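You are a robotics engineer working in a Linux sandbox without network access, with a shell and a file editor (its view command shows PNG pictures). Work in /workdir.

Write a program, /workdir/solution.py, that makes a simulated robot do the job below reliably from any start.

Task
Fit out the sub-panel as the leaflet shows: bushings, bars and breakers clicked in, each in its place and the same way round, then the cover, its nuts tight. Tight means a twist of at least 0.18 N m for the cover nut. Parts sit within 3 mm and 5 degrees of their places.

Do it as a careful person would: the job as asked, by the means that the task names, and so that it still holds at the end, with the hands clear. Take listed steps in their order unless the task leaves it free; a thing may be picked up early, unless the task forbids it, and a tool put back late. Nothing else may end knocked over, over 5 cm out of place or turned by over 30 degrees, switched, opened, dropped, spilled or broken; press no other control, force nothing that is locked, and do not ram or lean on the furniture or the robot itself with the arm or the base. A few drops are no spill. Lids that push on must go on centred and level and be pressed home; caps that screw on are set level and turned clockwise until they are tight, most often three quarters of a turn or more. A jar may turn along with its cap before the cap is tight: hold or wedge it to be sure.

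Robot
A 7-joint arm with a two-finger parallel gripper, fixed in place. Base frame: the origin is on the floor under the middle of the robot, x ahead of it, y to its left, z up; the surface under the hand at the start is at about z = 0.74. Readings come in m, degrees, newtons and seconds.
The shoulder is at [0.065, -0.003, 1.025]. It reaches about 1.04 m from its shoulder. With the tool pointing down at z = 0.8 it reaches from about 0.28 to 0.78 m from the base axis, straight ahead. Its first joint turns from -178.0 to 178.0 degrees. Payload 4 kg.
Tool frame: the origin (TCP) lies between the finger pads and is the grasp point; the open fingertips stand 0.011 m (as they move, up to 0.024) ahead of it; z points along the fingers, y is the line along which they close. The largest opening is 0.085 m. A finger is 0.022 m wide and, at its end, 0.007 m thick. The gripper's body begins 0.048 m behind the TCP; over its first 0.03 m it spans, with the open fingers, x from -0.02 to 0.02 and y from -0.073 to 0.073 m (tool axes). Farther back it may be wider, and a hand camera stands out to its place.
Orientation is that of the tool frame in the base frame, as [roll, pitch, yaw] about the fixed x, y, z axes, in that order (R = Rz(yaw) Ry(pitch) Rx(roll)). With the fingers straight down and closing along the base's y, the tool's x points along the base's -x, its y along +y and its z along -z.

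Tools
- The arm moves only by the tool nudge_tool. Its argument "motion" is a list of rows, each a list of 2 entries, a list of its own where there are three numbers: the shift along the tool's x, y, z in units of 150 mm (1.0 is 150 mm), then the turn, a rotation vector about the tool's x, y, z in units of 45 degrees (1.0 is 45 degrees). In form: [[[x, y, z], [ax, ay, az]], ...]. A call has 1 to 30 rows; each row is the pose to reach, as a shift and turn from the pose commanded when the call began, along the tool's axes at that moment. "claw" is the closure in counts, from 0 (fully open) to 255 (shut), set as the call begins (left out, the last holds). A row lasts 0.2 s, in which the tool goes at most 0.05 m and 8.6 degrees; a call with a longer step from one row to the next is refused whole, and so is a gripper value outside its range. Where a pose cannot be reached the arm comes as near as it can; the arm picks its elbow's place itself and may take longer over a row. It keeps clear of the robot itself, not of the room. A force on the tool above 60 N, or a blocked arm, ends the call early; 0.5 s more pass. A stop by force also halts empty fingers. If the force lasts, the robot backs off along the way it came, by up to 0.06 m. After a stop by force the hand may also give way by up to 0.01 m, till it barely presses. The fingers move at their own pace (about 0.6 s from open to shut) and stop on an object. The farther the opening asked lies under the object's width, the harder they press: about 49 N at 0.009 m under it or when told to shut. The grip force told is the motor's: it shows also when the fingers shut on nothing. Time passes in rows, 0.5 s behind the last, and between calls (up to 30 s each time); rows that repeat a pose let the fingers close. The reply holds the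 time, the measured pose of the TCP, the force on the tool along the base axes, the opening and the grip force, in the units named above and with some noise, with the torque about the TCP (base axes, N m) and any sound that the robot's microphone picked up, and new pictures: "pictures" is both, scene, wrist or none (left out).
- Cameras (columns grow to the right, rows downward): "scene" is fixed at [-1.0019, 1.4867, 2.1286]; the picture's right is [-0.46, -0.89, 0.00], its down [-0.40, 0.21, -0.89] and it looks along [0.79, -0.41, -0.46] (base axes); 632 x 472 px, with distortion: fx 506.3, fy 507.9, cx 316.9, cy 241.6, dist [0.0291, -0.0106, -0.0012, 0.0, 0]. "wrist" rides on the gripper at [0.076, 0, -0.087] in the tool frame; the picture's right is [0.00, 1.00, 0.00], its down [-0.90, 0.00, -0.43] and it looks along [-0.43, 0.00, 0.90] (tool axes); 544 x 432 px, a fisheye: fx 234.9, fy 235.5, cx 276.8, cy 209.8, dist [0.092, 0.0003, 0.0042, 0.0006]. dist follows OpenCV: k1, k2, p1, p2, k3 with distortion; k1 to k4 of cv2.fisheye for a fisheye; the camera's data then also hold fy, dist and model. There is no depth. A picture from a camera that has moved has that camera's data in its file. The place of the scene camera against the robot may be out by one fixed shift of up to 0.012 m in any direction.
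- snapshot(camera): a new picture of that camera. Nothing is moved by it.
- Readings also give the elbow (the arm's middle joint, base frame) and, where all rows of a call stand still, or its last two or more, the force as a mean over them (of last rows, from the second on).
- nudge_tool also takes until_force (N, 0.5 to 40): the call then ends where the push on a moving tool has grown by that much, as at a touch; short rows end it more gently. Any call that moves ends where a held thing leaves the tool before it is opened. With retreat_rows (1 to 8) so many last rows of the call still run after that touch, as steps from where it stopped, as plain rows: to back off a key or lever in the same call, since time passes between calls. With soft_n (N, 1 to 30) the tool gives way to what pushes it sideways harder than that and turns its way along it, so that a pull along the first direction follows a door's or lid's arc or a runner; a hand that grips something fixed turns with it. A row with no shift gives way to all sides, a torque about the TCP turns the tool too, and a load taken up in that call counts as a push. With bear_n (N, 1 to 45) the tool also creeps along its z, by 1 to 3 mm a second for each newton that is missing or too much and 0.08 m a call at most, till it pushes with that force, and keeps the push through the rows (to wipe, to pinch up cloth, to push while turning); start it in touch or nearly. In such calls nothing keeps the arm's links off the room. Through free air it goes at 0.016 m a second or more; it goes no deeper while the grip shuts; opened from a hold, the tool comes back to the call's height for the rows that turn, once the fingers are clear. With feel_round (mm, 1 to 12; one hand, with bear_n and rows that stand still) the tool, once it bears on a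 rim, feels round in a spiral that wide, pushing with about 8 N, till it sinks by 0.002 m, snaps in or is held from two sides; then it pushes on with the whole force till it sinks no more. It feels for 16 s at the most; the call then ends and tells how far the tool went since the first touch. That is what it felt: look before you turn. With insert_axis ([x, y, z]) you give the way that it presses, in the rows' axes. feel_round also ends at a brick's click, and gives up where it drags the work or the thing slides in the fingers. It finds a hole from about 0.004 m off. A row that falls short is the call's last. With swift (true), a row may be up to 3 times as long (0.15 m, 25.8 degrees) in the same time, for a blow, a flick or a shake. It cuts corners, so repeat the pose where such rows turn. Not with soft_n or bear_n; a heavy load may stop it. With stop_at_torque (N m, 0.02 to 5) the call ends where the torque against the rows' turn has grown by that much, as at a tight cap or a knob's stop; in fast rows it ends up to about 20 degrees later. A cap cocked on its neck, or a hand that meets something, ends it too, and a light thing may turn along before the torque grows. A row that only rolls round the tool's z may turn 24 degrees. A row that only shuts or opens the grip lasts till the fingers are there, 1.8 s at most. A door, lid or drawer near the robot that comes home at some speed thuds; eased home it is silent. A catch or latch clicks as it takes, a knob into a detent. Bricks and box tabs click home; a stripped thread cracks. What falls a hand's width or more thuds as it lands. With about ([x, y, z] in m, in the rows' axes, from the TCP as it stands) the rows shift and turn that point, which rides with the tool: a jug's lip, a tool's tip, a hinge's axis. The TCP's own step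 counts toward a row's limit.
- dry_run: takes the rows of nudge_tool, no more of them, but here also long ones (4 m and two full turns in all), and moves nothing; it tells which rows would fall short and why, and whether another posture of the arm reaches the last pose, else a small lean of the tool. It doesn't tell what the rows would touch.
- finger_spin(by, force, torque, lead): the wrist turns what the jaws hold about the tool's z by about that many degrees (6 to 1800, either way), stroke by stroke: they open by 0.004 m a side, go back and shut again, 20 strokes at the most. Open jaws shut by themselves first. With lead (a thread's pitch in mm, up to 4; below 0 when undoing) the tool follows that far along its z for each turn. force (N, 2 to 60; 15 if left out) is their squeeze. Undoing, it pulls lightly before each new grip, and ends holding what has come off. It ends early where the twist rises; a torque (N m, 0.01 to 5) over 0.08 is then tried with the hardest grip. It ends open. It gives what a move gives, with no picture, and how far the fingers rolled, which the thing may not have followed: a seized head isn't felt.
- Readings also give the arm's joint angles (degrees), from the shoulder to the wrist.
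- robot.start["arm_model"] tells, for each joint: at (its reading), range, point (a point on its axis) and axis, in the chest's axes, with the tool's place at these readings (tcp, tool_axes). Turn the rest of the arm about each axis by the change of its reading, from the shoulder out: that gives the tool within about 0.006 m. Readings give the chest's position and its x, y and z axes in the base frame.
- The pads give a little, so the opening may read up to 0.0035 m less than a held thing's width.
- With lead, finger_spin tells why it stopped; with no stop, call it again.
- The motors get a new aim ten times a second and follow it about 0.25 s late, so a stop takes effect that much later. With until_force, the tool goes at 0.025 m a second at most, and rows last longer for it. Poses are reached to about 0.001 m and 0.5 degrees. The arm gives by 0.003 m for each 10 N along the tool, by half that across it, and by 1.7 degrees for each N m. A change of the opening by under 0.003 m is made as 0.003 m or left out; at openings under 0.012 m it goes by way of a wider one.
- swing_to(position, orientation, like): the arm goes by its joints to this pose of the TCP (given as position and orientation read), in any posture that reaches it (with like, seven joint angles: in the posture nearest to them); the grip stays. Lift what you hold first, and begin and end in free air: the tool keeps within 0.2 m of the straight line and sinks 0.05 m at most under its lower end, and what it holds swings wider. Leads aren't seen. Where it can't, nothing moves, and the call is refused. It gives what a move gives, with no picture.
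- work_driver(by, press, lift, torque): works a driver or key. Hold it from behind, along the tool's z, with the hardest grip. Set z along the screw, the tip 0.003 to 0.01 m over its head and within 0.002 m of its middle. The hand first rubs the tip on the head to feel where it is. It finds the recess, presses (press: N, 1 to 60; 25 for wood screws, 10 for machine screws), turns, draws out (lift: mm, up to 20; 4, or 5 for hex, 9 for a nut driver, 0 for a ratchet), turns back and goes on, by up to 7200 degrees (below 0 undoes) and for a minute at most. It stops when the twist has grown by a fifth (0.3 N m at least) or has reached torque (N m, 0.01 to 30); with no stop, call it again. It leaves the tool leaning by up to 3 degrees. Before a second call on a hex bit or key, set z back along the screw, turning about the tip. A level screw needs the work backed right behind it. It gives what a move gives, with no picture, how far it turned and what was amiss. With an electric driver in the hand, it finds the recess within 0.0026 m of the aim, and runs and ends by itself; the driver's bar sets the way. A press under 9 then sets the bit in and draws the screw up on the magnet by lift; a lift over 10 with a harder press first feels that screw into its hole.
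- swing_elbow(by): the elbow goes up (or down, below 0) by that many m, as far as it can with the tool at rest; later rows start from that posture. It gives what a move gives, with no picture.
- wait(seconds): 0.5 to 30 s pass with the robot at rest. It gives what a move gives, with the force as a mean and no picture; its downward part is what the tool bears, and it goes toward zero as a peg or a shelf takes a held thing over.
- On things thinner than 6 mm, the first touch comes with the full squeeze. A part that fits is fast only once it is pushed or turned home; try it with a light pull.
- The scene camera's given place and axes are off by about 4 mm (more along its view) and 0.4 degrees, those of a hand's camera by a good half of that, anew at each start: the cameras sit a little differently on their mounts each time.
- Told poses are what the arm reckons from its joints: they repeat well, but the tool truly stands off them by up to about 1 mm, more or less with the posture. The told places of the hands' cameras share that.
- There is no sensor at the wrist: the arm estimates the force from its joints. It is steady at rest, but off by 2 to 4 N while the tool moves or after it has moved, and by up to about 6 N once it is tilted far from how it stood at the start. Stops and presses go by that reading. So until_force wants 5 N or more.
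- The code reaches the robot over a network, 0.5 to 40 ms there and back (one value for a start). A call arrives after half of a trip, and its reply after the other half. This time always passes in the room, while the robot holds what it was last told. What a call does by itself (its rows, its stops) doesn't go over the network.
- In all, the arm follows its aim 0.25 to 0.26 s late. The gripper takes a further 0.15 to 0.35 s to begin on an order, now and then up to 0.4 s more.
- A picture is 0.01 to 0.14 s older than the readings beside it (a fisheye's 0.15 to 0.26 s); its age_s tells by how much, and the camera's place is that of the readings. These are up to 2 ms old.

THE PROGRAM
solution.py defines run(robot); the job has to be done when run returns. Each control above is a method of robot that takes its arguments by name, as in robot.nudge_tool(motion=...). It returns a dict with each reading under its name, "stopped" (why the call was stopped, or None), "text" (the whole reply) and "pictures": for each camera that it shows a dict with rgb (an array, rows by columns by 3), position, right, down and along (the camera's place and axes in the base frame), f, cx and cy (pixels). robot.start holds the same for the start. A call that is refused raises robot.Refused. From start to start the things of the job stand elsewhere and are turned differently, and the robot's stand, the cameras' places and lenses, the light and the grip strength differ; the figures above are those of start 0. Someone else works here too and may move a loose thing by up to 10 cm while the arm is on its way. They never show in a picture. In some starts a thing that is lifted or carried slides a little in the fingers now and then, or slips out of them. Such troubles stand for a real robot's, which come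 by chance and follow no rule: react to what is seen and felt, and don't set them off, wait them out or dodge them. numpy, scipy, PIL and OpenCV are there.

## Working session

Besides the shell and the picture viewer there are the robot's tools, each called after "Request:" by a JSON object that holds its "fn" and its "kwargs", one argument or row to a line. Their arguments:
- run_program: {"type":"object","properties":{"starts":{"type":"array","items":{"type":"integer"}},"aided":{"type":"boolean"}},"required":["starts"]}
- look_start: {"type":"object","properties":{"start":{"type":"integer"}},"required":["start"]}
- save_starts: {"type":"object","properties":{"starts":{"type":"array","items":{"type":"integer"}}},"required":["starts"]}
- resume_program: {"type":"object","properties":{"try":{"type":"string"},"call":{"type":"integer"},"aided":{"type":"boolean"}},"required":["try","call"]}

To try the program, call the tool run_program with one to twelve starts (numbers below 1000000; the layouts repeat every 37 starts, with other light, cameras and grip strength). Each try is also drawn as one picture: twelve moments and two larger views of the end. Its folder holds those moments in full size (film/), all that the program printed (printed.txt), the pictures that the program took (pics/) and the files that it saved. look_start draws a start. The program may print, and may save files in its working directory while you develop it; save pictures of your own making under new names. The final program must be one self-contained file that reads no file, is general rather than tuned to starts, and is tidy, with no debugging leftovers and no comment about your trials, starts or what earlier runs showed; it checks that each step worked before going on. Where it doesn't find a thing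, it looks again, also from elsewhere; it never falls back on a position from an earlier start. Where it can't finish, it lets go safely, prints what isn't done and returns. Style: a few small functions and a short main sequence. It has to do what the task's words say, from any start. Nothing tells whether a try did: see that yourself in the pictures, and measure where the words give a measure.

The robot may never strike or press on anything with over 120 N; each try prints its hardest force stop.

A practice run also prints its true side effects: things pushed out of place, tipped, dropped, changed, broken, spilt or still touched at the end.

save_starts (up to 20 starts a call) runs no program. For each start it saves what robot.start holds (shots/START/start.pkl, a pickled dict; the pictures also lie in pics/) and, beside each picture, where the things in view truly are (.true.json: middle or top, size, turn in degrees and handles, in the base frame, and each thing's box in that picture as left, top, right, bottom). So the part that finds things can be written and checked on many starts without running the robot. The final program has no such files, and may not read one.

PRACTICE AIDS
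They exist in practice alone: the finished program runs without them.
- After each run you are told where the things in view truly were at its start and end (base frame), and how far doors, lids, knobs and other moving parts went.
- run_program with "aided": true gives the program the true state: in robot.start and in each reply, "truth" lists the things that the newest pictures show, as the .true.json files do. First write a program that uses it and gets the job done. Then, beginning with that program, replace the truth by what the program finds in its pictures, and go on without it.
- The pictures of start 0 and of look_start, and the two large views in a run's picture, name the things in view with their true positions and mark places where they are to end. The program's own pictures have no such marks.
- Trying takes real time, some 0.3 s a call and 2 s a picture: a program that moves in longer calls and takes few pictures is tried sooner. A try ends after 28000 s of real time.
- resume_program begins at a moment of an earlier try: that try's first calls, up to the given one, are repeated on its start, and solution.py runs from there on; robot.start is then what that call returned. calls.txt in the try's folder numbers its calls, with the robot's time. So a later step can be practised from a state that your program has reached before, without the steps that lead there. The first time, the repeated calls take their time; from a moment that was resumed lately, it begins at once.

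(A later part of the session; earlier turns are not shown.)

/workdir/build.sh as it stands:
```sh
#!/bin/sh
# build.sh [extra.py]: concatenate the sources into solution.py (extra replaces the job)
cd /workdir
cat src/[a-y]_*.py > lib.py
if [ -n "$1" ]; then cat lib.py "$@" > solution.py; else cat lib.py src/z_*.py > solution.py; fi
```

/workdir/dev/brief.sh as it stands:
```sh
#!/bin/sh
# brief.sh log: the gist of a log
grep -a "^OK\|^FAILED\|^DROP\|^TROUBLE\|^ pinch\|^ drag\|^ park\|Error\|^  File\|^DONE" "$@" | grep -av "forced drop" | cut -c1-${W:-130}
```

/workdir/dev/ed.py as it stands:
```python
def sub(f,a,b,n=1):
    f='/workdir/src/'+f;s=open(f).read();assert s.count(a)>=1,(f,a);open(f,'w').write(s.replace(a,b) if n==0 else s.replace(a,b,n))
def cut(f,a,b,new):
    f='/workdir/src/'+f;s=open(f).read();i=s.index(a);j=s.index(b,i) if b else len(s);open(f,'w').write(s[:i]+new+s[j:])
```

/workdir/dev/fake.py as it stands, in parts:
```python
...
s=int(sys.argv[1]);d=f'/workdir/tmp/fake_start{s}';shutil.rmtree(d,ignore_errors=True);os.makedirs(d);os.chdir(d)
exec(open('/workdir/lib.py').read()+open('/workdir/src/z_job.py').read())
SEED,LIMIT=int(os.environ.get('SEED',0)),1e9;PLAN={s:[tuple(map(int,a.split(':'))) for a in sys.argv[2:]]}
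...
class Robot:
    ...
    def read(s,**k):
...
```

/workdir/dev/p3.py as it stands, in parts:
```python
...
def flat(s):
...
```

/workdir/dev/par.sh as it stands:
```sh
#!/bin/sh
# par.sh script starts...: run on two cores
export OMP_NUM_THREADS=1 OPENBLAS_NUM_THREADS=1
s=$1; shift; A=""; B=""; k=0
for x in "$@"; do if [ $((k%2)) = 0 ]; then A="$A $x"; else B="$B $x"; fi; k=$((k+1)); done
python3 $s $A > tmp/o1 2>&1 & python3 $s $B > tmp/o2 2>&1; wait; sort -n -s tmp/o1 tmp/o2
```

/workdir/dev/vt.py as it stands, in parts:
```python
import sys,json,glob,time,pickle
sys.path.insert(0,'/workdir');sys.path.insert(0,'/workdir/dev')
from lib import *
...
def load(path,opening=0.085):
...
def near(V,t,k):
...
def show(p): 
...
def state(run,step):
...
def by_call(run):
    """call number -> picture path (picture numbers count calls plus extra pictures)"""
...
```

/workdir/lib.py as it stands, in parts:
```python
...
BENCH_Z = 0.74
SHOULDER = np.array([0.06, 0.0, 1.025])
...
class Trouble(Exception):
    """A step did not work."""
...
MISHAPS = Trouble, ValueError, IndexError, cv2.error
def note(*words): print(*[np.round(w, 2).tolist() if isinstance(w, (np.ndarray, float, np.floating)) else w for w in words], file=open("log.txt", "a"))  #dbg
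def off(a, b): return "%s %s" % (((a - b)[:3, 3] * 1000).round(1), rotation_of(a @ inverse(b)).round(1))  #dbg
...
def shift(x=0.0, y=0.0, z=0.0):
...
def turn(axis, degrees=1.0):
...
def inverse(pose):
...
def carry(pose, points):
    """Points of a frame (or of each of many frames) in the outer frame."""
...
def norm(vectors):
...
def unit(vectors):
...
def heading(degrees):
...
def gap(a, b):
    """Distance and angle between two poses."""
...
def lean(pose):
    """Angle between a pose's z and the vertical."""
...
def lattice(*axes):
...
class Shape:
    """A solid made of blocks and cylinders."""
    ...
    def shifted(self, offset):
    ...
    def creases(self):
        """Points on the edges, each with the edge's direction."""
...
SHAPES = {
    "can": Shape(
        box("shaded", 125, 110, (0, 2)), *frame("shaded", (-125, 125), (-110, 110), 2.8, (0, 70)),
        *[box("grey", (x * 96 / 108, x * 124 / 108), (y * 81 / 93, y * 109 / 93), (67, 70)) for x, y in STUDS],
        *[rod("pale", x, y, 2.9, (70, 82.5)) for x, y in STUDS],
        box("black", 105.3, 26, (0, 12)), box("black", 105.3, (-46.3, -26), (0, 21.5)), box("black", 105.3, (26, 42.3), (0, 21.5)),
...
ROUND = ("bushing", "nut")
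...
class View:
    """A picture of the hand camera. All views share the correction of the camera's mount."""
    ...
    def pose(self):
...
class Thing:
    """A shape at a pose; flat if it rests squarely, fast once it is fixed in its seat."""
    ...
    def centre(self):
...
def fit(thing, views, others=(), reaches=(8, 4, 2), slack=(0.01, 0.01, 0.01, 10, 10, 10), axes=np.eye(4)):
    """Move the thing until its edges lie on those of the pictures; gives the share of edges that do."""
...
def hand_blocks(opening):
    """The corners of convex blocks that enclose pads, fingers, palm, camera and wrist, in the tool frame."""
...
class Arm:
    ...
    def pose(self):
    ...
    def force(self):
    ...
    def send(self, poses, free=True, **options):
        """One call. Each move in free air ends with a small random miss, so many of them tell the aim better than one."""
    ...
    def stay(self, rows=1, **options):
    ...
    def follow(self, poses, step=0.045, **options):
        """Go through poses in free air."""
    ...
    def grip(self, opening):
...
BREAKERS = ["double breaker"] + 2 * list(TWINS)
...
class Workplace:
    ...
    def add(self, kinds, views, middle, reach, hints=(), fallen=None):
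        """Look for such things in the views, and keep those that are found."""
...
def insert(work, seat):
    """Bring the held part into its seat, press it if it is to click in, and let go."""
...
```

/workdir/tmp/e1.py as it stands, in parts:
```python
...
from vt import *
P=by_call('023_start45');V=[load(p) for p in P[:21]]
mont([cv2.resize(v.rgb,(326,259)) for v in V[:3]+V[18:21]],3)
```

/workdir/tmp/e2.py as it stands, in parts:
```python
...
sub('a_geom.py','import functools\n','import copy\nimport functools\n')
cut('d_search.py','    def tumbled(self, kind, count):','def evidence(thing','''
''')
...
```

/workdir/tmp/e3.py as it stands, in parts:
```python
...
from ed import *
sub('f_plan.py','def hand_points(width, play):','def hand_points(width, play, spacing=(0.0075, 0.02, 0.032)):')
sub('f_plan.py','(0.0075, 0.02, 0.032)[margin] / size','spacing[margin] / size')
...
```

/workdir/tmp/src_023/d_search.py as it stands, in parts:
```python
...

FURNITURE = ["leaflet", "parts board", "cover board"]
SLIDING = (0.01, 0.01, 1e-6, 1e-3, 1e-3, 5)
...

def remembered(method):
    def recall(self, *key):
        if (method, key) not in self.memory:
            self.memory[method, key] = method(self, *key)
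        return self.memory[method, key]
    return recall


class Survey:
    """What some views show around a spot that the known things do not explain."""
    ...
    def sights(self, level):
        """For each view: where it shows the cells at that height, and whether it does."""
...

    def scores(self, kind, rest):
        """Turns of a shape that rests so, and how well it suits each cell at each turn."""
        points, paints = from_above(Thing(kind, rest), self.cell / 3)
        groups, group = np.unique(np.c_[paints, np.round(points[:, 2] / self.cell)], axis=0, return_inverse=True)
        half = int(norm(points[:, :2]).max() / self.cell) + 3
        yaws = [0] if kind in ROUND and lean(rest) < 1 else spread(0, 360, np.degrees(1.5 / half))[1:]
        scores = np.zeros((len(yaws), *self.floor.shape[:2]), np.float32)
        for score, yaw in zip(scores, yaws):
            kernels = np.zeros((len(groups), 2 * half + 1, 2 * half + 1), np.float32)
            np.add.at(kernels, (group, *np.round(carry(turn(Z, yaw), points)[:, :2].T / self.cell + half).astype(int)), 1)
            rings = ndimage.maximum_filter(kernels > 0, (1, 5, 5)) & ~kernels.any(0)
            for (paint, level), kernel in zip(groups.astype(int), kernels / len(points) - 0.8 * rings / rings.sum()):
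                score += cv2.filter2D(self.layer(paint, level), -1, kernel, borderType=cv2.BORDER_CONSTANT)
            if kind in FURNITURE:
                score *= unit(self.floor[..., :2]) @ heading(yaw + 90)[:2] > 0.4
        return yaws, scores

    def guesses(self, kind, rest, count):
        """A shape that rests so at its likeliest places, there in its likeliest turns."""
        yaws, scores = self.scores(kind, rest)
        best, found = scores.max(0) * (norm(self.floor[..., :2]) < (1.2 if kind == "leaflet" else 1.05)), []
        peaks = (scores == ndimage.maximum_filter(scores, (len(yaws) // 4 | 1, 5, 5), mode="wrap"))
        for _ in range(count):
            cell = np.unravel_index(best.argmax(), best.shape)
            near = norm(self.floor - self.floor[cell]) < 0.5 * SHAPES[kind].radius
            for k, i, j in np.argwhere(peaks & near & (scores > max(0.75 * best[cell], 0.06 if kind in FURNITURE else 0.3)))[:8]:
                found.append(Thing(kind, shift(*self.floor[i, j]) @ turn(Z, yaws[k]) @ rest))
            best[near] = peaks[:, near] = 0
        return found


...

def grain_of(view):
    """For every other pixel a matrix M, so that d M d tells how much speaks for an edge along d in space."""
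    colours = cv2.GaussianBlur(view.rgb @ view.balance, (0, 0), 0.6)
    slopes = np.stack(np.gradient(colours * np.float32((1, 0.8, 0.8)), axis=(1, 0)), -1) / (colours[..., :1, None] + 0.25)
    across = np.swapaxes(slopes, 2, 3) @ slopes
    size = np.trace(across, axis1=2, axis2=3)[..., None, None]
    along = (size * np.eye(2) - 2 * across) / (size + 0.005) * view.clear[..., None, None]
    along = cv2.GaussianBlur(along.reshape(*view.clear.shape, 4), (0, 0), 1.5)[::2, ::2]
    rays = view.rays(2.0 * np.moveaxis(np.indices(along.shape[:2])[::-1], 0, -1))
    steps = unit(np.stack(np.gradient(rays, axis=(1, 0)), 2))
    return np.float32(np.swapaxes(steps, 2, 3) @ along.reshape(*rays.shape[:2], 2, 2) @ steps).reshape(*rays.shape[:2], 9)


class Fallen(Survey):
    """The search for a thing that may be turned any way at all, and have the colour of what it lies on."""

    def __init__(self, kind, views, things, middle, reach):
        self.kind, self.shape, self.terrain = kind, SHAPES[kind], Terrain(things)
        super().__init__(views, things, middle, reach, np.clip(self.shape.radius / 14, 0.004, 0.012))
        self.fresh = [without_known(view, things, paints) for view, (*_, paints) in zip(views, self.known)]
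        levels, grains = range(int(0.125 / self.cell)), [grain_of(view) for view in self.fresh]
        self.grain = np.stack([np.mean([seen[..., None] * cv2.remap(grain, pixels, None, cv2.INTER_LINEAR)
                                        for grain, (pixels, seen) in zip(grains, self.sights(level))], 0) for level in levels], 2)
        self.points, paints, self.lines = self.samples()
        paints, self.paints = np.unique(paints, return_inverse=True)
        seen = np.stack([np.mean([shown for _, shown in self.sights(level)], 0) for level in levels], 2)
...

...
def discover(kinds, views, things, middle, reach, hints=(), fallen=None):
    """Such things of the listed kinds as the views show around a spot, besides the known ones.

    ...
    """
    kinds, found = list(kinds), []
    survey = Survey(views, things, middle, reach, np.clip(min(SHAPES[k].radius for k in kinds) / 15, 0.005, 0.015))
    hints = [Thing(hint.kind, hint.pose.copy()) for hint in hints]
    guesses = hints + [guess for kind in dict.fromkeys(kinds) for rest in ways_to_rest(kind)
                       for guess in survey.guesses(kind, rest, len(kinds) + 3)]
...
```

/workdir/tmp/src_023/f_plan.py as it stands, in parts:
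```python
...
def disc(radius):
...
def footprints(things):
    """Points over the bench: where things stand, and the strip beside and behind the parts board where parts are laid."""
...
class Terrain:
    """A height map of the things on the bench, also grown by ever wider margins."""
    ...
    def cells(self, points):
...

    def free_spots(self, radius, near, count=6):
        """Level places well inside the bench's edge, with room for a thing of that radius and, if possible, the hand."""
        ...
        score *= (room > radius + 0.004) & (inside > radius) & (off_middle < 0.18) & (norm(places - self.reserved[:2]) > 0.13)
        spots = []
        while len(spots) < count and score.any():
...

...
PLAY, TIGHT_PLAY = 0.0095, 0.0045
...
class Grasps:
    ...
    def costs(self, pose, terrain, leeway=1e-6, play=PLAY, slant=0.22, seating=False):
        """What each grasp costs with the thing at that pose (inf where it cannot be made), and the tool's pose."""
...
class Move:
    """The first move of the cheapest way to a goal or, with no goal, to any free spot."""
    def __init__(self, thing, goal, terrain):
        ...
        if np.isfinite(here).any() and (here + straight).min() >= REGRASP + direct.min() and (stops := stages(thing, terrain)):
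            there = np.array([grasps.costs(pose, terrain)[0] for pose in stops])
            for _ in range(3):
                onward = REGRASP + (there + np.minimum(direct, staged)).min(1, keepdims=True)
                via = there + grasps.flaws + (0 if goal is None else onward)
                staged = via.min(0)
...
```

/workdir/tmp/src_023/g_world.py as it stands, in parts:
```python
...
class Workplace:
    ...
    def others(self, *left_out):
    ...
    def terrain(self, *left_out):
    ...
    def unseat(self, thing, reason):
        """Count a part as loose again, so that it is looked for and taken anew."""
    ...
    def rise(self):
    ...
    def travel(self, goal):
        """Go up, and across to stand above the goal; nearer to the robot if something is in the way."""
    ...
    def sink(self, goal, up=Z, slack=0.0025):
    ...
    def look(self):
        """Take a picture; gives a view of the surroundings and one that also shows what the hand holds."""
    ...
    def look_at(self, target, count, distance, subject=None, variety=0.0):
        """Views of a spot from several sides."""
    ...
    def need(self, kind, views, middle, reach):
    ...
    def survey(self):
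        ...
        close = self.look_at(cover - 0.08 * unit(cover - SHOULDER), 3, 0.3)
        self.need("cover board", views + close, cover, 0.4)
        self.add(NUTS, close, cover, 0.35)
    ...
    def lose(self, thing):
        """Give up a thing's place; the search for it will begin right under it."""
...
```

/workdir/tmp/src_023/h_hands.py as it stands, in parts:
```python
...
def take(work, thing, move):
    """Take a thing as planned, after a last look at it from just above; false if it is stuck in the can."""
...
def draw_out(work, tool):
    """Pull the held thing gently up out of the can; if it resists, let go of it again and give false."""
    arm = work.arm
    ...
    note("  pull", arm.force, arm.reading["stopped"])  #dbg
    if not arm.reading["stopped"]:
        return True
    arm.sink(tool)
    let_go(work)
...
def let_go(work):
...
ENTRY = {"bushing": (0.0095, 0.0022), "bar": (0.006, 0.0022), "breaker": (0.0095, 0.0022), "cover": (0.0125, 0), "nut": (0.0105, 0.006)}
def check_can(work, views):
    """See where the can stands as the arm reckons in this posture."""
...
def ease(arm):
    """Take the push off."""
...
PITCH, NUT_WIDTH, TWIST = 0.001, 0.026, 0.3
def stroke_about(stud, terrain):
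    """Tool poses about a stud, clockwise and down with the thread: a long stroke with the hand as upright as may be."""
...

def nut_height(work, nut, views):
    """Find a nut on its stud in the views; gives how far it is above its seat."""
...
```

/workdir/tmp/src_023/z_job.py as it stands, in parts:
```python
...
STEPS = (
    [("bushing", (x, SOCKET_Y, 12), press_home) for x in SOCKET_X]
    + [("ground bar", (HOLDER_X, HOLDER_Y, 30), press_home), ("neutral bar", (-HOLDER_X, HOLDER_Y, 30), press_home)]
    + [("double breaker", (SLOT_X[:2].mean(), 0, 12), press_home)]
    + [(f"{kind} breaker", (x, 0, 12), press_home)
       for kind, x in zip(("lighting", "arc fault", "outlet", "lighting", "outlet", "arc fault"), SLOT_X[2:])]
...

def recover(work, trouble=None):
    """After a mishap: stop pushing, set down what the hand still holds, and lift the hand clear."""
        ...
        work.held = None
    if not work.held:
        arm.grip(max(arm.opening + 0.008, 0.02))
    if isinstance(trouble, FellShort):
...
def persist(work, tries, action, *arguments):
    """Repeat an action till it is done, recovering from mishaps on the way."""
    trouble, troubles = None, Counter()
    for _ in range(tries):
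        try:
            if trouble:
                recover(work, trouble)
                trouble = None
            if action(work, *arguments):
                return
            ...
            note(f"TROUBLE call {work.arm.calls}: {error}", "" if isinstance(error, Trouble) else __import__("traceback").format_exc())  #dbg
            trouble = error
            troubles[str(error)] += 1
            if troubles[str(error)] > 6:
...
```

```bash
cd /workdir; cat > tmp/e.py <<'EOF'
import sys; sys.path.insert(0,'/workdir/dev')
from ed import *
s=open('/workdir/src/d_search.py').read()
i=s.index('def grain_of(view)');j=s.index('class Fallen')
g=s[i:j];s=s[:i]+s[j:]
s=s.replace('def remembered(method):',g+'def remembered(method):')
open('/workdir/src/d_search.py','w').write(s)
sub('d_search.py','''    def scores(self, kind, rest):
        """Turns of a shape that rests so, and how well it suits each cell at each turn."""
''','''    def grain_at(self, level, grains):
        """The grain of all views together, in each cell at that height."""
        return np.mean([seen[..., None] * cv2.remap(grain, pixels, None, cv2.INTER_LINEAR)
                        for grain, (pixels, seen) in zip(grains, self.sights(level))], 0)

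    def edge_scores(self, kind):
        """Turns of a board, and how well its edges suit each cell at each turn."""
        grain, lines = self.grain_at(round(0.008 / self.cell), map(grain_of, self.views)), SHAPES[kind].creases()
        half, yaws = int(SHAPES[kind].radius / self.cell) + 1, range(0, 360, 2)
        scores = np.zeros((len(yaws), *self.floor.shape[:2]), np.float32)
        for (score, yaw), axis in itertools.product(zip(scores, yaws), (X, Y)):
            points, along = carry(turn(Z, yaw), lines[lines[:, 1] @ axis > 0.9, 0]), turn(Z, yaw)[:3, :3] @ axis
            kernel = np.zeros((2 * half + 1,) * 2, np.float32)
            np.add.at(kernel, tuple(np.round(points[:, :2].T / self.cell + half).astype(int)), 1 / len(lines))
            score += cv2.filter2D(np.float32(grain @ np.outer(along, along).ravel()), -1, kernel, borderType=cv2.BORDER_CONSTANT)
        return yaws, scores

    def colour_scores(self, kind, rest):
        """Turns of a shape that rests so, and how well its colours suit each cell at each turn."""
''')
sub('d_search.py','''            if kind in FURNITURE:
                score *= unit(self.floor[..., :2]) @ heading(yaw + 90)[:2] > 0.4
''','')
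sub('d_search.py','''        yaws, scores = self.scores(kind, rest)
''','''        yaws, scores = self.edge_scores(kind) if "board" in kind else self.colour_scores(kind, rest)
        if kind in FURNITURE:
            scores *= [unit(self.floor[..., :2]) @ heading(yaw + 90)[:2] > 0.4 for yaw in yaws]
''')
sub('d_search.py','0.06 if kind in FURNITURE else 0.3','0.02 if kind in FURNITURE else 0.3')
sub('d_search.py','''np.stack([np.mean([seen[..., None] * cv2.remap(grain, pixels, None, cv2.INTER_LINEAR)
                                        for grain, (pixels, seen) in zip(grains, self.sights(level))], 0) for level in levels], 2)''','np.stack([self.grain_at(level, grains) for level in levels], 2)')
sub('d_search.py','''    survey = Survey(views, things, middle, reach, np.clip(min(SHAPES[k].radius for k in kinds) / 15, 0.005, 0.015))
''','''    cell = 0.004 if "board" in kinds[0] else np.clip(min(SHAPES[kind].radius for kind in kinds) / 15, 0.005, 0.015)
    survey = Survey(views, things, middle, reach, cell)
''')
EOF
python3 tmp/e.py; ./build.sh; cat > dev/b1.py <<'EOF'
from vt import *
lib.note=lambda *a:0
for s in sys.argv[1:]:
    run='023_start'+s
    P=by_call(run);V=[load(p) for p in P[1:22]];views,close2,close3=V[:5],V[11:18],V[18:21]
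    if s=='45':
        View.mount,L=pickle.load(open('/workdir/tmp/b1.pkl','rb'));K=[Thing(k,p) for k,p in L];K+=discover(BREAKERS,close2,K,np.array([.55,-.2,.74]),.33)
    else: K=state(run,0).things
    out=s
    for kind,W,m,r in (('parts board',views+close2,np.median([t.centre for t in K if 'breaker' in t.kind],0),.33),('cover board',views+close3,K[2].centre,.3)):
        old=next((t for t in K if t.kind==kind),None);O=[t for t in K if t is not old and t.kind!='nut'];t0=time.time()
        S=Survey(W,O,m,r,.004);y,sc=S.edge_scores(kind);sc*=[unit(S.floor[...,:2])@heading(a+90)[:2]>.4 for a in y];b=sc.max(0);c=np.unravel_index(b.argmax(),b.shape)
        second=b[norm(S.floor-S.floor[c])>.03].max();t0=time.time()
        f=discover([kind],W,O,m,r)
        out+=' | %.3f %.3f '%(b.max(),second)+('NONE' if not f else '%.2f %s %.0fs'%(fit(Thing(kind,f[0].pose),W,O,(2,),SLIDING),'%.1fmm %.1f°'%(gap(f[0].pose,old.pose)[0]*1000,gap(f[0].pose,old.pose)[1]) if old else show(f[0].pose),time.time()-t0))
    print(out,flush=True)
EOF
dev/par.sh dev/b1.py $(seq 37 48)
```

```text
37 | 0.136 0.082 0.54 0.0mm 0.0° 4s | 0.127 0.084 0.53 0.0mm 0.0° 4s
38 | 0.127 0.064 0.54 0.0mm 0.0° 6s | 0.155 0.113 0.53 0.0mm 0.0° 5s
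39 | 0.118 0.073 0.48 0.1mm 0.0° 3s | 0.090 0.061 0.40 0.1mm 0.1° 4s
40 | 0.122 0.070 0.41 0.1mm 0.0° 4s | 0.089 0.056 0.38 0.3mm 0.0° 5s
41 | 0.129 0.088 0.55 0.0mm 0.0° 6s | 0.125 0.088 0.55 0.0mm 0.0° 4s
42 | 0.138 0.083 0.52 0.0mm 0.0° 7s | 0.107 0.072 0.46 0.0mm 0.0° 4s
43 | 0.159 0.082 0.52 0.0mm 0.0° 5s | 0.156 0.098 0.47 7.2mm 0.4° 4s
44 | 0.108 0.058 0.44 0.0mm 0.0° 7s | 0.109 0.071 0.46 0.0mm 0.0° 4s
45 | 0.137 0.072 0.49 [ 519.9  -175.31  740.  ] yaw -90.03 lean 0.00 4s | 0.146 0.091 0.46 [519.89 414.6  740.  ] yaw -89.95 lean 0.00 5s
46 | 0.111 0.073 0.53 0.0mm 0.0° 4s | 0.108 0.083 0.47 0.0mm 0.0° 5s
47 | 0.133 0.074 0.57 0.0mm 0.0° 5s | 0.116 0.075 0.50 0.0mm 0.0° 5s
48 | 0.135 0.068 0.53 0.0mm 0.0° 6s | 0.126 0.113 0.57 0.0mm 0.0° 6s
```

```bash
cd /workdir; cat > dev/u1.py <<'EOF'
from vt import *
R=[]
for f in sorted(glob.glob('/workdir/runs/023_start4[0367]/hold*.pkl'))[::2]:
    tag,pic,View.mount,tool,opening,kind,grasp,flat,O=pickle.load(open(f,'rb'));K=[Thing(k,p) for k,p in O];can=K[0];held=Thing(kind,tool@inverse(grasp))
    c=carry(inverse(can.pose),held.centre[None])[0]
    if (abs(c[:2])>(.125,.11)).any() or kind=='cover': continue
    hand=[carry(tool,b) for b in hand_blocks(opening)[:-2]];load=[carry(held.pose,1.0*lattice(*zip(a,b))) for a,b in zip(held.shape.low,held.shape.high)]
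    v=View(pic,hand+load);fitted=[t for t in K[1:] if t.kind not in FURNITURE and (abs(carry(inverse(can.pose),t.centre[None])[0,:2])<(.125,.11)).all()]
    S=Shape(*can.shape.solids,*[s for t in fitted for s in t.shape.shifted((inverse(can.pose)@t.pose)[:3,3])]);O=[t for t in K[1:] if t not in fitted]
    sh=lambda p:fit(Thing('can',p,S),[v],O,(2,),(.0005,)*3+(.2,)*3)
    sy=np.sign(c[1]) or 1;piv=shift(y=-sy*.11);tilt=can.pose@piv@turn(X,sy*np.degrees(.009/(.11+abs(c[1]))))@inverse(piv)
    R.append((sh(can.pose),sh(tilt)))
R=np.array(R);print(len(R),np.percentile(R[:,0],(0,10,50,100)).round(2),np.percentile(R[:,1]/R[:,0],(0,50,90,97,100)).round(2))
EOF
OMP_NUM_THREADS=1 python3 dev/u1.py
```

```text
65 [0.19 0.45 0.51 0.58] [0.19 0.48 0.64 0.75 0.87]
```

```bash
cd /workdir; cat > tmp/e.py <<'EOF'
import sys; sys.path.insert(0,'/workdir/dev')
from ed import *
cut('h_hands.py','def nut_height(','','''def nut_height(work, nut):
    """Look at a nut on its stud; gives how far it is above its seat."""
    seat, views = work.can.pose @ work.fitted[nut], work.look_at(nut.centre, 3, 0.18, nut)
    guesses = [Thing("nut", shift(z=height) @ seat) for height in (0, 0.003, 0.006)]
    shares = {guess: fit(guess, views, work.others(nut), (4, 3, 2), (0.002, 0.002, 0.002, 1e-3, 1e-3, 1e-3)) for guess in guesses}
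    nut.pose = max(shares, key=shares.get).pose
    offset = (nut.pose - seat)[:3, 3]
    note("  nut", np.array(list(shares.values())), offset * 1000)  #dbg
    if max(shares.values()) < 0.2 or norm(offset[:2]) > 0.004:
        work.unseat(nut, "is not on its stud")
    return offset[2]


def turn_down(work, nut, degrees):
    """Turn a nut by that much, stroke by stroke; true if it first stops the hand at once four times running."""
    arm, firm = work.arm, 0
    stroke = stroke_about(work.can.pose @ work.fitted[nut], work.terrain(nut))
    note("  stroke", len(stroke) * 8 - 8, "tilt", 180 - lean(stroke[0]), "r", norm(nut.centre[:2] - SHOULDER[:2]), "call", arm.calls)  #dbg
    work.travel(work.can.pose @ work.fitted[nut] @ stroke[0])
    arm.grip(NUT_WIDTH + PLAY)
    check_can(work, work.look()[:1])
    stroke = nut.pose @ stroke
    work.sink(stroke[0])
    while degrees > 0 and firm < 4:
        arm.grip(0)
        if abs(arm.opening - NUT_WIDTH) > 0.004:
            raise Trouble("the fingers did not close on the nut")
        arm.send(stroke, free=False, stop_at_torque=TWIST)
        row = np.argmin([gap(arm.pose, tool)[1] for tool in stroke])
        note("  turn", row * 8, arm.force, arm.reading["torque"][2], arm.opening * 1000, off(arm.pose, stroke[row]))  #dbg
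        degrees, firm = degrees - 8 * max(row, 1), firm + 1 if arm.reading["stopped"] and row < 6 else 0
        arm.grip(NUT_WIDTH + PLAY)
        arm.follow(list(stroke[row::-1]))
    work.rise()
    return firm == 4


def tighten(work, nut):
    """Turn a nut till it is seen to be down, and either stops the hand or lets the fingers slip."""
    height = ENTRY["nut"][1]
    for _ in range(3):
        resisted = turn_down(work, nut, 360 * (height + 0.0025) / PITCH)
        before, height = height, max(nut_height(work, nut), 0)
        if height < 0.0015 and (resisted or before < 0.0015):
            return
        if height > 0.004:
            work.unseat(nut, "does not follow its thread")
    raise Trouble("the nut did not get tight")
''')
sub('h_hands.py','''    if not arm.reading["stopped"]:
        return True
    arm.sink(tool)''','''    if not arm.reading["stopped"] and arm.force[2] > -7:
        return True
    arm.sink(tool)''')
sub('h_hands.py','if it resists, let go of it again and give false.','if it resists or lifts the can, let go of it again and give false.')
sub('g_world.py','self.need("cover board", views + close, cover, 0.4)','self.add(["cover board"], views + close, cover, 0.3)')
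cut('z_job.py','def recover(','    if not work.held:\n        arm.grip','''def recover(work, trouble=None, again=False):
    """After a mishap: stop pushing, set down what the hand still holds, and lift the hand clear.

    If that has failed before, the part is set down right where it is.
    """
    arm = work.arm
    arm.stay(4)
    if arm.force[2] > 8:
        ease(arm)
    if work.held and arm.opening < work.width - 0.005:
        note("  lost", work.held.kind, arm.pose[:3, 3] * 1000)  #dbg
        work.held.pose = arm.pose @ inverse(work.grasp)
        work.lose(work.held)
        work.held = None
    if work.held and again:
        arm.sink(shift(z=BENCH_Z - arm.aim[2, 3]) @ arm.aim)
        work.held.flat = False
        let_go(work)
''')
sub('z_job.py','''    trouble, troubles = None, Counter()
    for _ in range(tries):
        try:
            if trouble:
                recover(work, trouble)
                trouble = None
''','''    trouble, again, troubles = None, False, Counter()
    for _ in range(tries):
        try:
            if trouble:
                recover(work, trouble, again)
                trouble = None
''')
sub('z_job.py','            trouble = error\n','            trouble, again = error, trouble is not None\n')
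sub('z_job.py','''    for _ in range(3):
        with suppress(*MISHAPS):
            recover(work)''','''    for again in (False, True, True):
        with suppress(*MISHAPS):
            recover(work, again=again)''')
cut('f_plan.py','    def free_spots(','        spots = []','''    def depth_in(self, points):
        """For each cell: how far inside the outline of these points it lies."""
        outline = cv2.convexHull(((points[:, :2] - self.CORNER) / self.CELL).astype(np.int32)[:, ::-1])
        return cv2.distanceTransform(cv2.fillConvexPoly(np.zeros(self.SIZE, np.uint8), outline, 1), cv2.DIST_L2, 5) * self.CELL

    @functools.cached_property
    def brink(self):
        """For each cell: from 1 at the bench's near edge to 0 where a part that drops will hardly roll off."""
        return np.maximum(1 - self.depth_in(np.vstack([self.bench, 2 * self.bench])) / 0.2, 0)

    def free_spots(self, radius, near, count=8):
        """Level places well inside the bench's edge, with room for a thing of that radius and, if possible, the hand."""
        level = (cv2.morphologyEx(self.heights, cv2.MORPH_GRADIENT, disc(1)) < 1e-4) & (self.heights < BENCH_Z + 0.008)
        inside, room = self.depth_in(self.bench), cv2.distanceTransform(np.uint8(level), cv2.DIST_L2, 5) * self.CELL
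        places = lattice(*map(np.arange, self.SIZE)).reshape(*self.SIZE, 2) * self.CELL + self.CORNER
        off_middle = abs(norm(places - SHOULDER[:2]) - 0.54)
        score = 1 + np.minimum(room, 0.085) + 0.4 * np.minimum(inside, 0.05) - 0.06 * self.brink - 0.1 * off_middle
        score -= 0.03 * norm(places - near[:2])
        score *= (room > radius + 0.004) & (inside > radius) & (off_middle < 0.18) & (norm(places - self.reserved[:2]) > 0.13)
''')
sub('f_plan.py','''            there = np.array([grasps.costs(pose, terrain)[0] for pose in stops])
''','''            there = np.array([grasps.costs(pose, terrain)[0] + (4 if thing.kind in ROUND else 1) * terrain.brink.take(terrain.cells(pose[:3, 3]))
                              for pose in stops])
''')
EOF
python3 tmp/e.py; ./build.sh; cat > dev/p4.py <<'EOF'
# staging spots of round parts: depth from the front edge
from vt import *
from p3 import flat,STEPS
for s in map(int,sys.argv[1:]):
    K=flat(s);can=K[0];B=footprints(K);out=[];t0=time.time();pb=next(t for t in K if t.kind=='parts board')
    for t in [t for t in K if t.kind in ROUND and lean(t.pose)>20]:
        goal=can.pose@STEPS[1 if t.kind=='bushing' else 13][1];o=t.kind[0];p0=t.pose
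        for k in range(4):
            M=Move(t,goal,Terrain([x for x in K if x is not t],B))
            if not np.isfinite(M.cost): o+='INF';break
            if M.last: break
            t.pose=M.put@inverse(M.grasp);q=(inverse(pb.pose)@t.pose)[:2,3]*1000;o+=' %.0f(%.0f,%.0f)'%(M.cost,q[0],q[1]+150)
        out.append(o);t.pose=p0
    print(s,'%.0fs'%(time.time()-t0),' | '.join(out),flush=True)
EOF
dev/par.sh dev/p4.py $(seq 0 24)
```

```text
0 34s b 24(-386,53) 11(-487,173) | b 12(102,180)
1 47s b 18(-463,381) 10(-449,194) | b 18(-430,186) 10(61,162)
2 0s 
3 0s 
4 47s b 21(219,99) 10(-488,225) | b 21(-559,100) 10(-488,225)
5 51s b 10(-447,288) | b 20(217,171) 10(40,244) | b 19(215,172) 10(40,244)
6 33s b 19(232,149) 10(-472,210) | b 11(-472,210)
7 37s b 17(-457,363) 10(37,378) | b 18(-457,363) 10(203,301)
8 19s b 17(103,364) 10(-174,361)
9 37s b 14(221,180) | b 12(221,180) | b 21(210,101) 11(221,180)
10 45s b 23(218,114) 12(40,243) | b 15(40,243) | b 22(218,114) 12(40,243)
11 19s b 19(-612,109) 10(-466,332)
12 46s b 16(215,308) 9(223,292) | b 16(215,308) 9(223,292)
13 21s b 18(-461,363) 10(-588,196)
14 27s b 20(37,179) 10(104,244) | bINF
15 21s b 16(102,378) 10(247,224)
16 48s b 19(62,170) 10(78,162) | b | b 11(-65,388)
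17 42s b 21(-459,368) 12(-493,199) | b 19(-459,368) 12(-493,199) | n
18 40s b 18(213,262) 10(213,244) | b 23(233,34) 10(213,244)
19 43s b 21(212,145) 11(159,196) | b 22(221,147) 11(159,196)
20 67s b 16(215,259) 9(224,244) | b 17(215,259) 9(224,244) | b 17(215,259) 9(224,244)
21 43s b 12(-139,384) | b 15(-63,386) 9(-81,386) | b 10(-139,384)
22 0s 
23 32s b 13(-456,224) | b 17(-554,229) 9(-456,224)
24 28s b | b 21(213,131) 10(-494,360)
```

```bash
cd /workdir; grep -a -B8 -A6 "    !.*\(60\|above\|force on the tool was\)" runs/023_start37/log.txt | grep -av "turn" | cut -c1-170 | head -30; echo; sed -n '/TROUBLE call 147/,/STEP/p' runs/023_start41/log.txt | grep -av "hover\|grip\|hold\|  can\|inspected" | cut -c1-150; dev/par.sh dev/p3.py $(seq 0 24) | cut -c1-200
```

```text
  can 0.48 [ 0.3 -0.2  0.2] [-0.1  0.  -0. ]
  aligned [-0.3  0.   9.3] [-0.1 -0.2 -0.1]
  entered [0.2 1.2 5.8] [0.8 0.2 0.2] [-1.45, -4.01, 5.47]
  pushed [0.4 1.3 5.7] [ 1.  -0.1  0. ] [-3.65, -6.71, 12.5]
    ! 356  stopped in row 4: it sank and bears again, or is held from two sides;  [-0.7, -0.8, -0.1]
  felt [ 2.  -1.3  1.6] [ 0.5 -1.8 -0.9] [-1.68, -2.13, 6.43]
  press 22 1.25 [-5.19, -7.29, 17.1] 
  press 32 0.85 [-8.12, -11.58, 30.4] 
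    ! 359  stopped in row 9: the force on the tool passed its limit at 60 N (the  [-2.9, -3.0, 2.3]
  press 42 1.25 [-9.46, -13.34, 39.8] 
  pressed False [ 4.9  2.6 -1.5] [ 2.1 -1.8 -0.5] [-2.74, -2.99, 1.54]
  can 0.52 [ 2.6 -0.6  0.4] [ 0.  -0.  -0.6]
  press 15 8.01 [-2.73, -4.35, 11.45] 
    ! 369 snap  [-8.1, -12.7, 29.8]
  press 30 6.61 [-7.54, -11.64, 27.77] snap
--
  nut 0.37 [-0.45, 0.93, 5.75] 0.29
    ! 854  stopped in row 8: the torque grew by the amount asked; the commanded p [0.1, -2.2, 0.1]
  nut 0.33 [-0.28, -0.2, 5.75] 0.29
    ! 860  stopped in row 7: the torque grew by the amount asked; the commanded p [-0.5, -1.1, 1.1]
  nut 0.38 [-0.1, -0.32, 2.02] 0.32

TROUBLE call 147: the bushing is not where it was 
  found bushing [622.0, 118.15, 759.12] lean 97.0 True share 0.44 gain 1.53
 move bushing call 155 t 395.7 cost 16.21 False w 23.4 tilt 8.0 8.0 9.5 [321.96, 394.64, 771.38]
  put [-0.1 -1.   0.2] [ 0.  -0.1 -0. ] [0.5, 0.0, 4.0]
  found bushing [329.42, 389.54, 753.03] lean 97.0 True share 0.54 gain 1.7
 move bushing call 174 t 436.1 cost 10.19 False w 23.4 tilt 52.0 45.0 9.5 [311.64, 390.0, 777.28]
  put [ 0.5 -0.2  1.7] [-0.  -0.3  0.2] [-0.5, -1.5, 4.9]
  found bushing [331.65, 390.53, 756.9] lean 0.0 True share 0.57 gain 1.55
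 move bushing call 191 t 484.3 cost 1.71 True w 23.4 tilt 15.0 15.0 9.5 [499.19, 394.42, 795.22]
  aligned [-0.  -0.3 12.7] [-0.1  0.1 -0.3]
  entered [0.3 0.8 2.7] [ 0.1 -0.1  0.3] [-0.19, 0.47, 5.17]
  press 22 4.78 [-2.74, -2.31, 20.27] 
    ! 212 snap  [-5.9, -4.6, 31.7]
  press 32 2.68 [-5.56, -4.45, 30.27] snap
  pressed True [ 0.3  0.6 -0.3] [ 0.1 -0.4  0.3] [0.88, 2.37, 5.78]
STEP 3 call 215 t 523.5
Still running in the background as job /tmp/bash_jobs.1000/dc73d842280d (pid 12680).
```

```bash
cd /workdir; grep -a -B22 "    ! 356" runs/023_start37/log.txt | cut -c1-150 | head -16; grep -a -B3 -A3 " park" runs/023_start41/log.txt | cut -c1-150; cat > dev/e4.py <<'EOF'
import sys,re,glob,numpy as np,collections
D=collections.defaultdict(list)
for f in sys.argv[1:]:
    kind=None
    for l in open(f,errors='ignore'):
        m=re.match(r' move (.*?) call',l)
        if m: kind=m[1].split()[-1];st=[];D[kind].append(st)
        elif kind and re.match(r'  (entered|pushed|felt|press 42|pressed False|press 15)',l): st.append(' '.join(l.split()[:2]) if 'press' in l else l.split()[0])
for k,v in D.items(): print(k,dict(collections.Counter('+'.join(s) for s in v if s)))
EOF
python3 dev/e4.py runs/023*/log.txt
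```

```text
  found neutral bar [669.05, 184.47, 757.22] lean 4.55 False share 0.47 gain 0.45
  inspected [-1.1 -0.6  0.3] [-4.5  0.4  0.1]
  fallen neutral bar [670.22, 185.03, 756.36] True [0.47, 0.28, 0.38, 1.0]
  found neutral bar [670.21, 185.03, 756.37] lean 3.95 False share 0.47 gain 0.38
  inspected [ 1.2  2.1 -0.9] [  -1.4   -0.9 -179.9]
 move neutral bar call 317 t 718.2 cost 8.91 False w 12.0 tilt 3.95 0.0 9.5 [398.0, 316.0, 771.59]
  hover 0.5 [-0.8  0.4  0. ] [ 0.   0.  -0.3]
  grip 12.1 12.0 [-0.1  0.  -0.1] [ 0.1  0.3 -0.3]
  hold 0.34 0.38 [-1.1 -0.1 -3.6] [-0.  1. -0.]
  put [-0.   1.1  3.3] [0.  0.2 0. ] [0.3, -1.7, 5.1]
  found neutral bar [395.69, 316.1, 750.87] lean 0.0 True share 0.51 gain 0.48
  inspected [-2.3 -1.  -3.1] [ 3.000e-01 -1.000e-01  1.795e+02]
 move neutral bar call 337 t 764.1 cost 3.87 True w 75.0 tilt 15.0 15.0 9.5 [469.79, 584.86, 793.62]
  hover 0.36 [-1.6 -0.5  0. ] [-0.  -0.   0.6]
  grip 74.9 75.0 [ 0.1  0.  -0.1] [-0.2  0.2 -0.1]
  hold 0.46 0.51 [ 0.9 -0.2 -0.3] [0.  2.1 0. ]
 move neutral bar call 255 t 604.6 cost inf True w 12.0 tilt 90.0 90.0 4.5 [0.0, 0.0, 0.0]
  found arc fault breaker [770.7, 239.31, 785.27] lean 0.0 True share 0.54 gain 0.56
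  inspected [-0.5 -0.1  0.6] [ 0.   0.  -0.2]
 park arc fault breaker 0.92
  hover 0.57 [-0.2 -0.3  0. ] [ 0.  -0.  -0.3]
  grip 24.4 24.2 [-0.1  0.2  0.3] [ 0.1 -0.1 -0.1]
  hold 0.61 0.63 [-1.   0.1 -0.2] [-0.5 -0.3 -0.1]
--
 move neutral bar call 277 t 652.9 cost inf True w 12.0 tilt 90.0 90.0 4.5 [0.0, 0.0, 0.0]
  found outlet breaker [807.27, 203.03, 785.17] lean 0.0 True share 0.49 gain 0.63
  inspected [-1.   0.6  0.8] [0.  0.  0.1]
 park outlet breaker 0.81
  hover 0.43 [ 0.1 -0.8 -0. ] [ 0.  -0.  -0.1]
  grip 23.9 24.2 [ 0.3  0.  -0.1] [-0.1  0.2 -0. ]
  hold 0.46 0.53 [-0.8 -0.1 -0.8] [-0.1  0.  -0. ]
--
 move neutral bar call 299 t 692.7 cost inf True w 12.0 tilt 90.0 90.0 4.5 [0.0, 0.0, 0.0]
  found double breaker [642.95, 215.84, 785.32] lean 0.0 True share 0.53 gain 0.57
  inspected [-0.   0.3  0.2] [-0.  0.  0.]
 park double breaker 0.37
  hover 0.42 [ 0.8 -0.4 -0.1] [ 0.  -0.1  0. ]
  grip 42.1 42.0 [ 0.2 -0.4  0.1] [ 0.1 -0.1  0.1]
  hold 0.4 0.48 [-1.4  0.4  1. ] [-0.2  0.9 -0. ]
bushing {'entered': 32}
bar {'entered+pressed False+press 15': 2, 'entered+pushed+felt+press 42+pressed False+press 15': 1, 'entered': 14, 'entered+press 42+pressed False+press 15': 1, 'entered+pushed+felt': 2, 'entered+pushed+press 42+pressed False+press 15': 1}
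breaker {'entered': 60, 'entered+press 42': 5, 'entered+pushed+felt': 4, 'entered+pushed': 1}
cover {'entered+pressed False': 10}
nut {'entered+pressed False': 38, 'entered+pushed+pressed False': 2}
```

```bash
cd /workdir; tail -25 /tmp/bash_jobs.1000/dc73d842280d/stdout | cut -c1-210; OMP_NUM_THREADS=1 timeout 500 python3 dev/fake.py 9 12:0 13:0 2>&1 | tail -5; W=110 dev/brief.sh tmp/fake_start9/log.txt; grep -a "  nut\|stroke" tmp/fake_start9/log.txt
```

```text
0 80s bus:24[w33 7>7][w23 52>45] gro:27[w21 0>0][w75 45>45] neu:26[w21 0>0][w75 45>45] out:16[w75 0>0][w75 45>45] arc:21[w70 16>15][w75 45>45] cov:3
1 80s bus:18[w33 7>7][w23 52>45] neu:24[w21 15>15][w75 45>45] out:15[w75 8>0][w75 45>45] arc:16[w75 5>0][w75 45>45] cov:1
2 17s neu:26[w21 0>0][w75 45>45] lig:19[w42 30>30][w75 45>45] cov:2
3 12s arc:19[w42 33>30][w75 45>45] cov:2
4 61s bus:21[w29 8>8][w23 52>45] bus:22[w29 7>7][w23 52>45] NEU:INF(R0.71 HERE0 GOAL16)PARK ARC(R0.71 HERE0 GOAL16)PARK OUT(R0.71 HERE0 GOAL16)PARK ARC(R0.71 HERE0 GOAL16)PARK ARC(R0.71 HERE0 GOAL16)P
5 63s bus:19[w33 17>9][w23 52>45] bus:20[w33 9>9][w23 52>45] gro:20[w21 0>0][w75 45>45] arc:17[w75 15>15][w75 45>45] cov:1
6 44s bus:19[w23 7>7][w23 52>45] neu:23[w21 0>0][w75 45>45] out:16[w75 0>0][w75 45>45] cov:2
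7 52s bus:17[w33 5>9][w23 52>45] bus:18[w33 21>7][w23 52>45] gro:21[w75 0>0][w75 45>45] out:16[w75 7>0][w75 45>45] cov:1
8 41s bus:17[w33 7>7][w23 52>45] gro:21[w75 15>15][w75 45>45] lig:16[w75 0>0][w75 45>45] out:16[w75 0>0][w75 45>45] cov:2
9 48s bus:21[w23 23>23][w23 52>45] gro:20[w21 0>0][w75 45>45] cov:1
10 50s bus:23[w29 8>8][w23 52>45] out:16[w75 8>15][w75 45>45] cov:1
11 34s bus:20[w23 8>8][w23 52>45] out:16[w75 8>0][w75 45>45] cov:1
12 58s bus:16[w23 8>8][w23 52>45] bus:17[w33 7>7][w23 52>45] neu:18[w75 45>45 TIGHT] dou:15[w75 15>15][w42 45>45] out:16[w42 0>0][w75 45>45] cov:1
13 41s bus:19[w23 8>8][w23 52>45] neu:20[w21 0>0][w75 45>45] lig:16[w42 15>15][w75 45>45] out:16[w75 0>0][w75 45>45] cov:1
14 75s bus:20[w33 9>9][w23 52>45] BUS:INF(r0.66 here0 goal168)PARK out[w29 8>8][w23 52>45] gro:27[w75 15>15][w75 45>45] neu:25[w21 0>0][w75 45>45] lig:17[w75 15>15][w75 45>45] arc:21[w70 15>15][w75 45
15 26s bus:17[w23 7>7][w23 52>45] cov:1
16 66s bus:11[w23 56>30] bus:19[w33 9>9][w23 52>45] gro:18[w75 0>0][w75 45>45] neu:20[w75 0>0][w75 45>45] cov:1
17 55s bus:21[w33 9>9][w23 52>45] bus:19[w33 7>7][w23 52>45] lig:17[w75 6>0][w75 45>45] cov:2
18 54s bus:18[w29 7>7][w23 52>45] bus:23[w23 7>23][w23 52>45] lig:18[w44 15>15][w75 45>45] cov:1
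19 56s bus:21[w23 8>8][w23 52>45] bus:22[w33 12>12][w23 52>45] lig:18[w75 16>15][w75 45>45] out:19[w70 15>15][w75 45>45] cov:1
20 79s bus:17[w29 7>7][w23 52>45] bus:17[w29 8>8][w23 52>45] bus:17[w33 7>7][w23 52>45] neu:20[w21 0>0][w75 45>45] cov:1
21 66s bus:15[w23 7>7][w23 52>45] neu:26[w21 8>0 TIGHT][w75 45>45] arc:16[w75 0>0][w75 45>45] cov:1
22 21s neu:21[w75 0>0][w75 45>45] arc:16[w75 0>0][w75 45>45] arc:16[w75 8>0][w75 45>45] cov:1
23 46s bus:18[w29 7>7][w23 52>45] neu:9[w75 0>0 TIGHT] lig:19[w42 30>30][w75 45>45] cov:6[w10 31>30] NO nut
24 47s bus:21[w29 8>8][w23 52>45] bus:8[w23 55>30] neu:21[w75 15>15][w75 45>45] lig:17[w75 0>0][w75 45>45] out:16[w42 7>15][w75 45>45] cov:1
OK 12 real 8 cpu 7
OK 13 real 13 cpu 12
```

```bash
cd /workdir; tail -n +61 dev/fake.py; tail -5 tmp/fake_start9/log.txt
```

```text
        return r
def quick_survey(work):
    work.things=[Thing(t.kind,t.pose.copy()) for t in TRUE];work.can=work.things[0]
    for t in work.things: t.flat=True
    work.bench=footprints(work.things);return True
Workplace.survey=quick_survey
STEPS=[(k,p,(lambda w,t:None) if f is tighten else f) for k,p,f in STEPS]
run(Robot())
  aligned [-0.   0.  13.5] [-0.  0. -0.]
    ! 41 snap  [0, 0, 0]
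  entered [-0.  0.  0.] [-0.  0. -0.] [0, 0, 0]
  pressed True [-0.  0.  0.] [-0.  0. -0.] [0, 0, 0]
OK 13 real 13 cpu 12
```

```bash
cd /workdir; sed -i '/^STEPS=\[(k,p,(lambda/d' dev/fake.py; OMP_NUM_THREADS=1 timeout 500 python3 dev/fake.py 9 12:0 13:0 2>&1 | tail -5; W=110 dev/brief.sh tmp/fake_start9/log.txt; grep -a "  nut\|stroke" tmp/fake_start9/log.txt; ./build.sh;  rm -rf tmp/src_024; cp -r src tmp/src_024
```

```text
OK 12 real 7 cpu 8
TROUBLE call 126: the nut does not follow its thread 
TROUBLE call 258: the nut does not follow its thread 
TROUBLE call 394: the nut does not follow its thread 
TROUBLE call 525: the nut does not follow its thread 
TROUBLE call 661: the nut does not follow its thread 
FAILED 13 Trouble('the nut does not follow its thread') 
  stroke 232 tilt 0.0 r 0.5 call 44
  nut [0.39, 0.38, 0.84] [-0.03, -0.0, 10.76]
  stroke 232 tilt 0.0 r 0.5 call 176
  nut [0.39, 0.38, 0.84] [-0.01, -0.0, 10.75]
  stroke 168 tilt 0.0 r 0.5 call 307
  nut [0.4, 0.4, 0.87] [0.02, 0.02, 10.62]
  stroke 232 tilt 0.0 r 0.5 call 443
  nut [0.39, 0.38, 0.85] [-0.03, 0.0, 10.76]
  stroke 168 tilt 0.0 r 0.5 call 574
  nut [0.39, 0.39, 0.87] [0.01, 0.01, 10.6]
```

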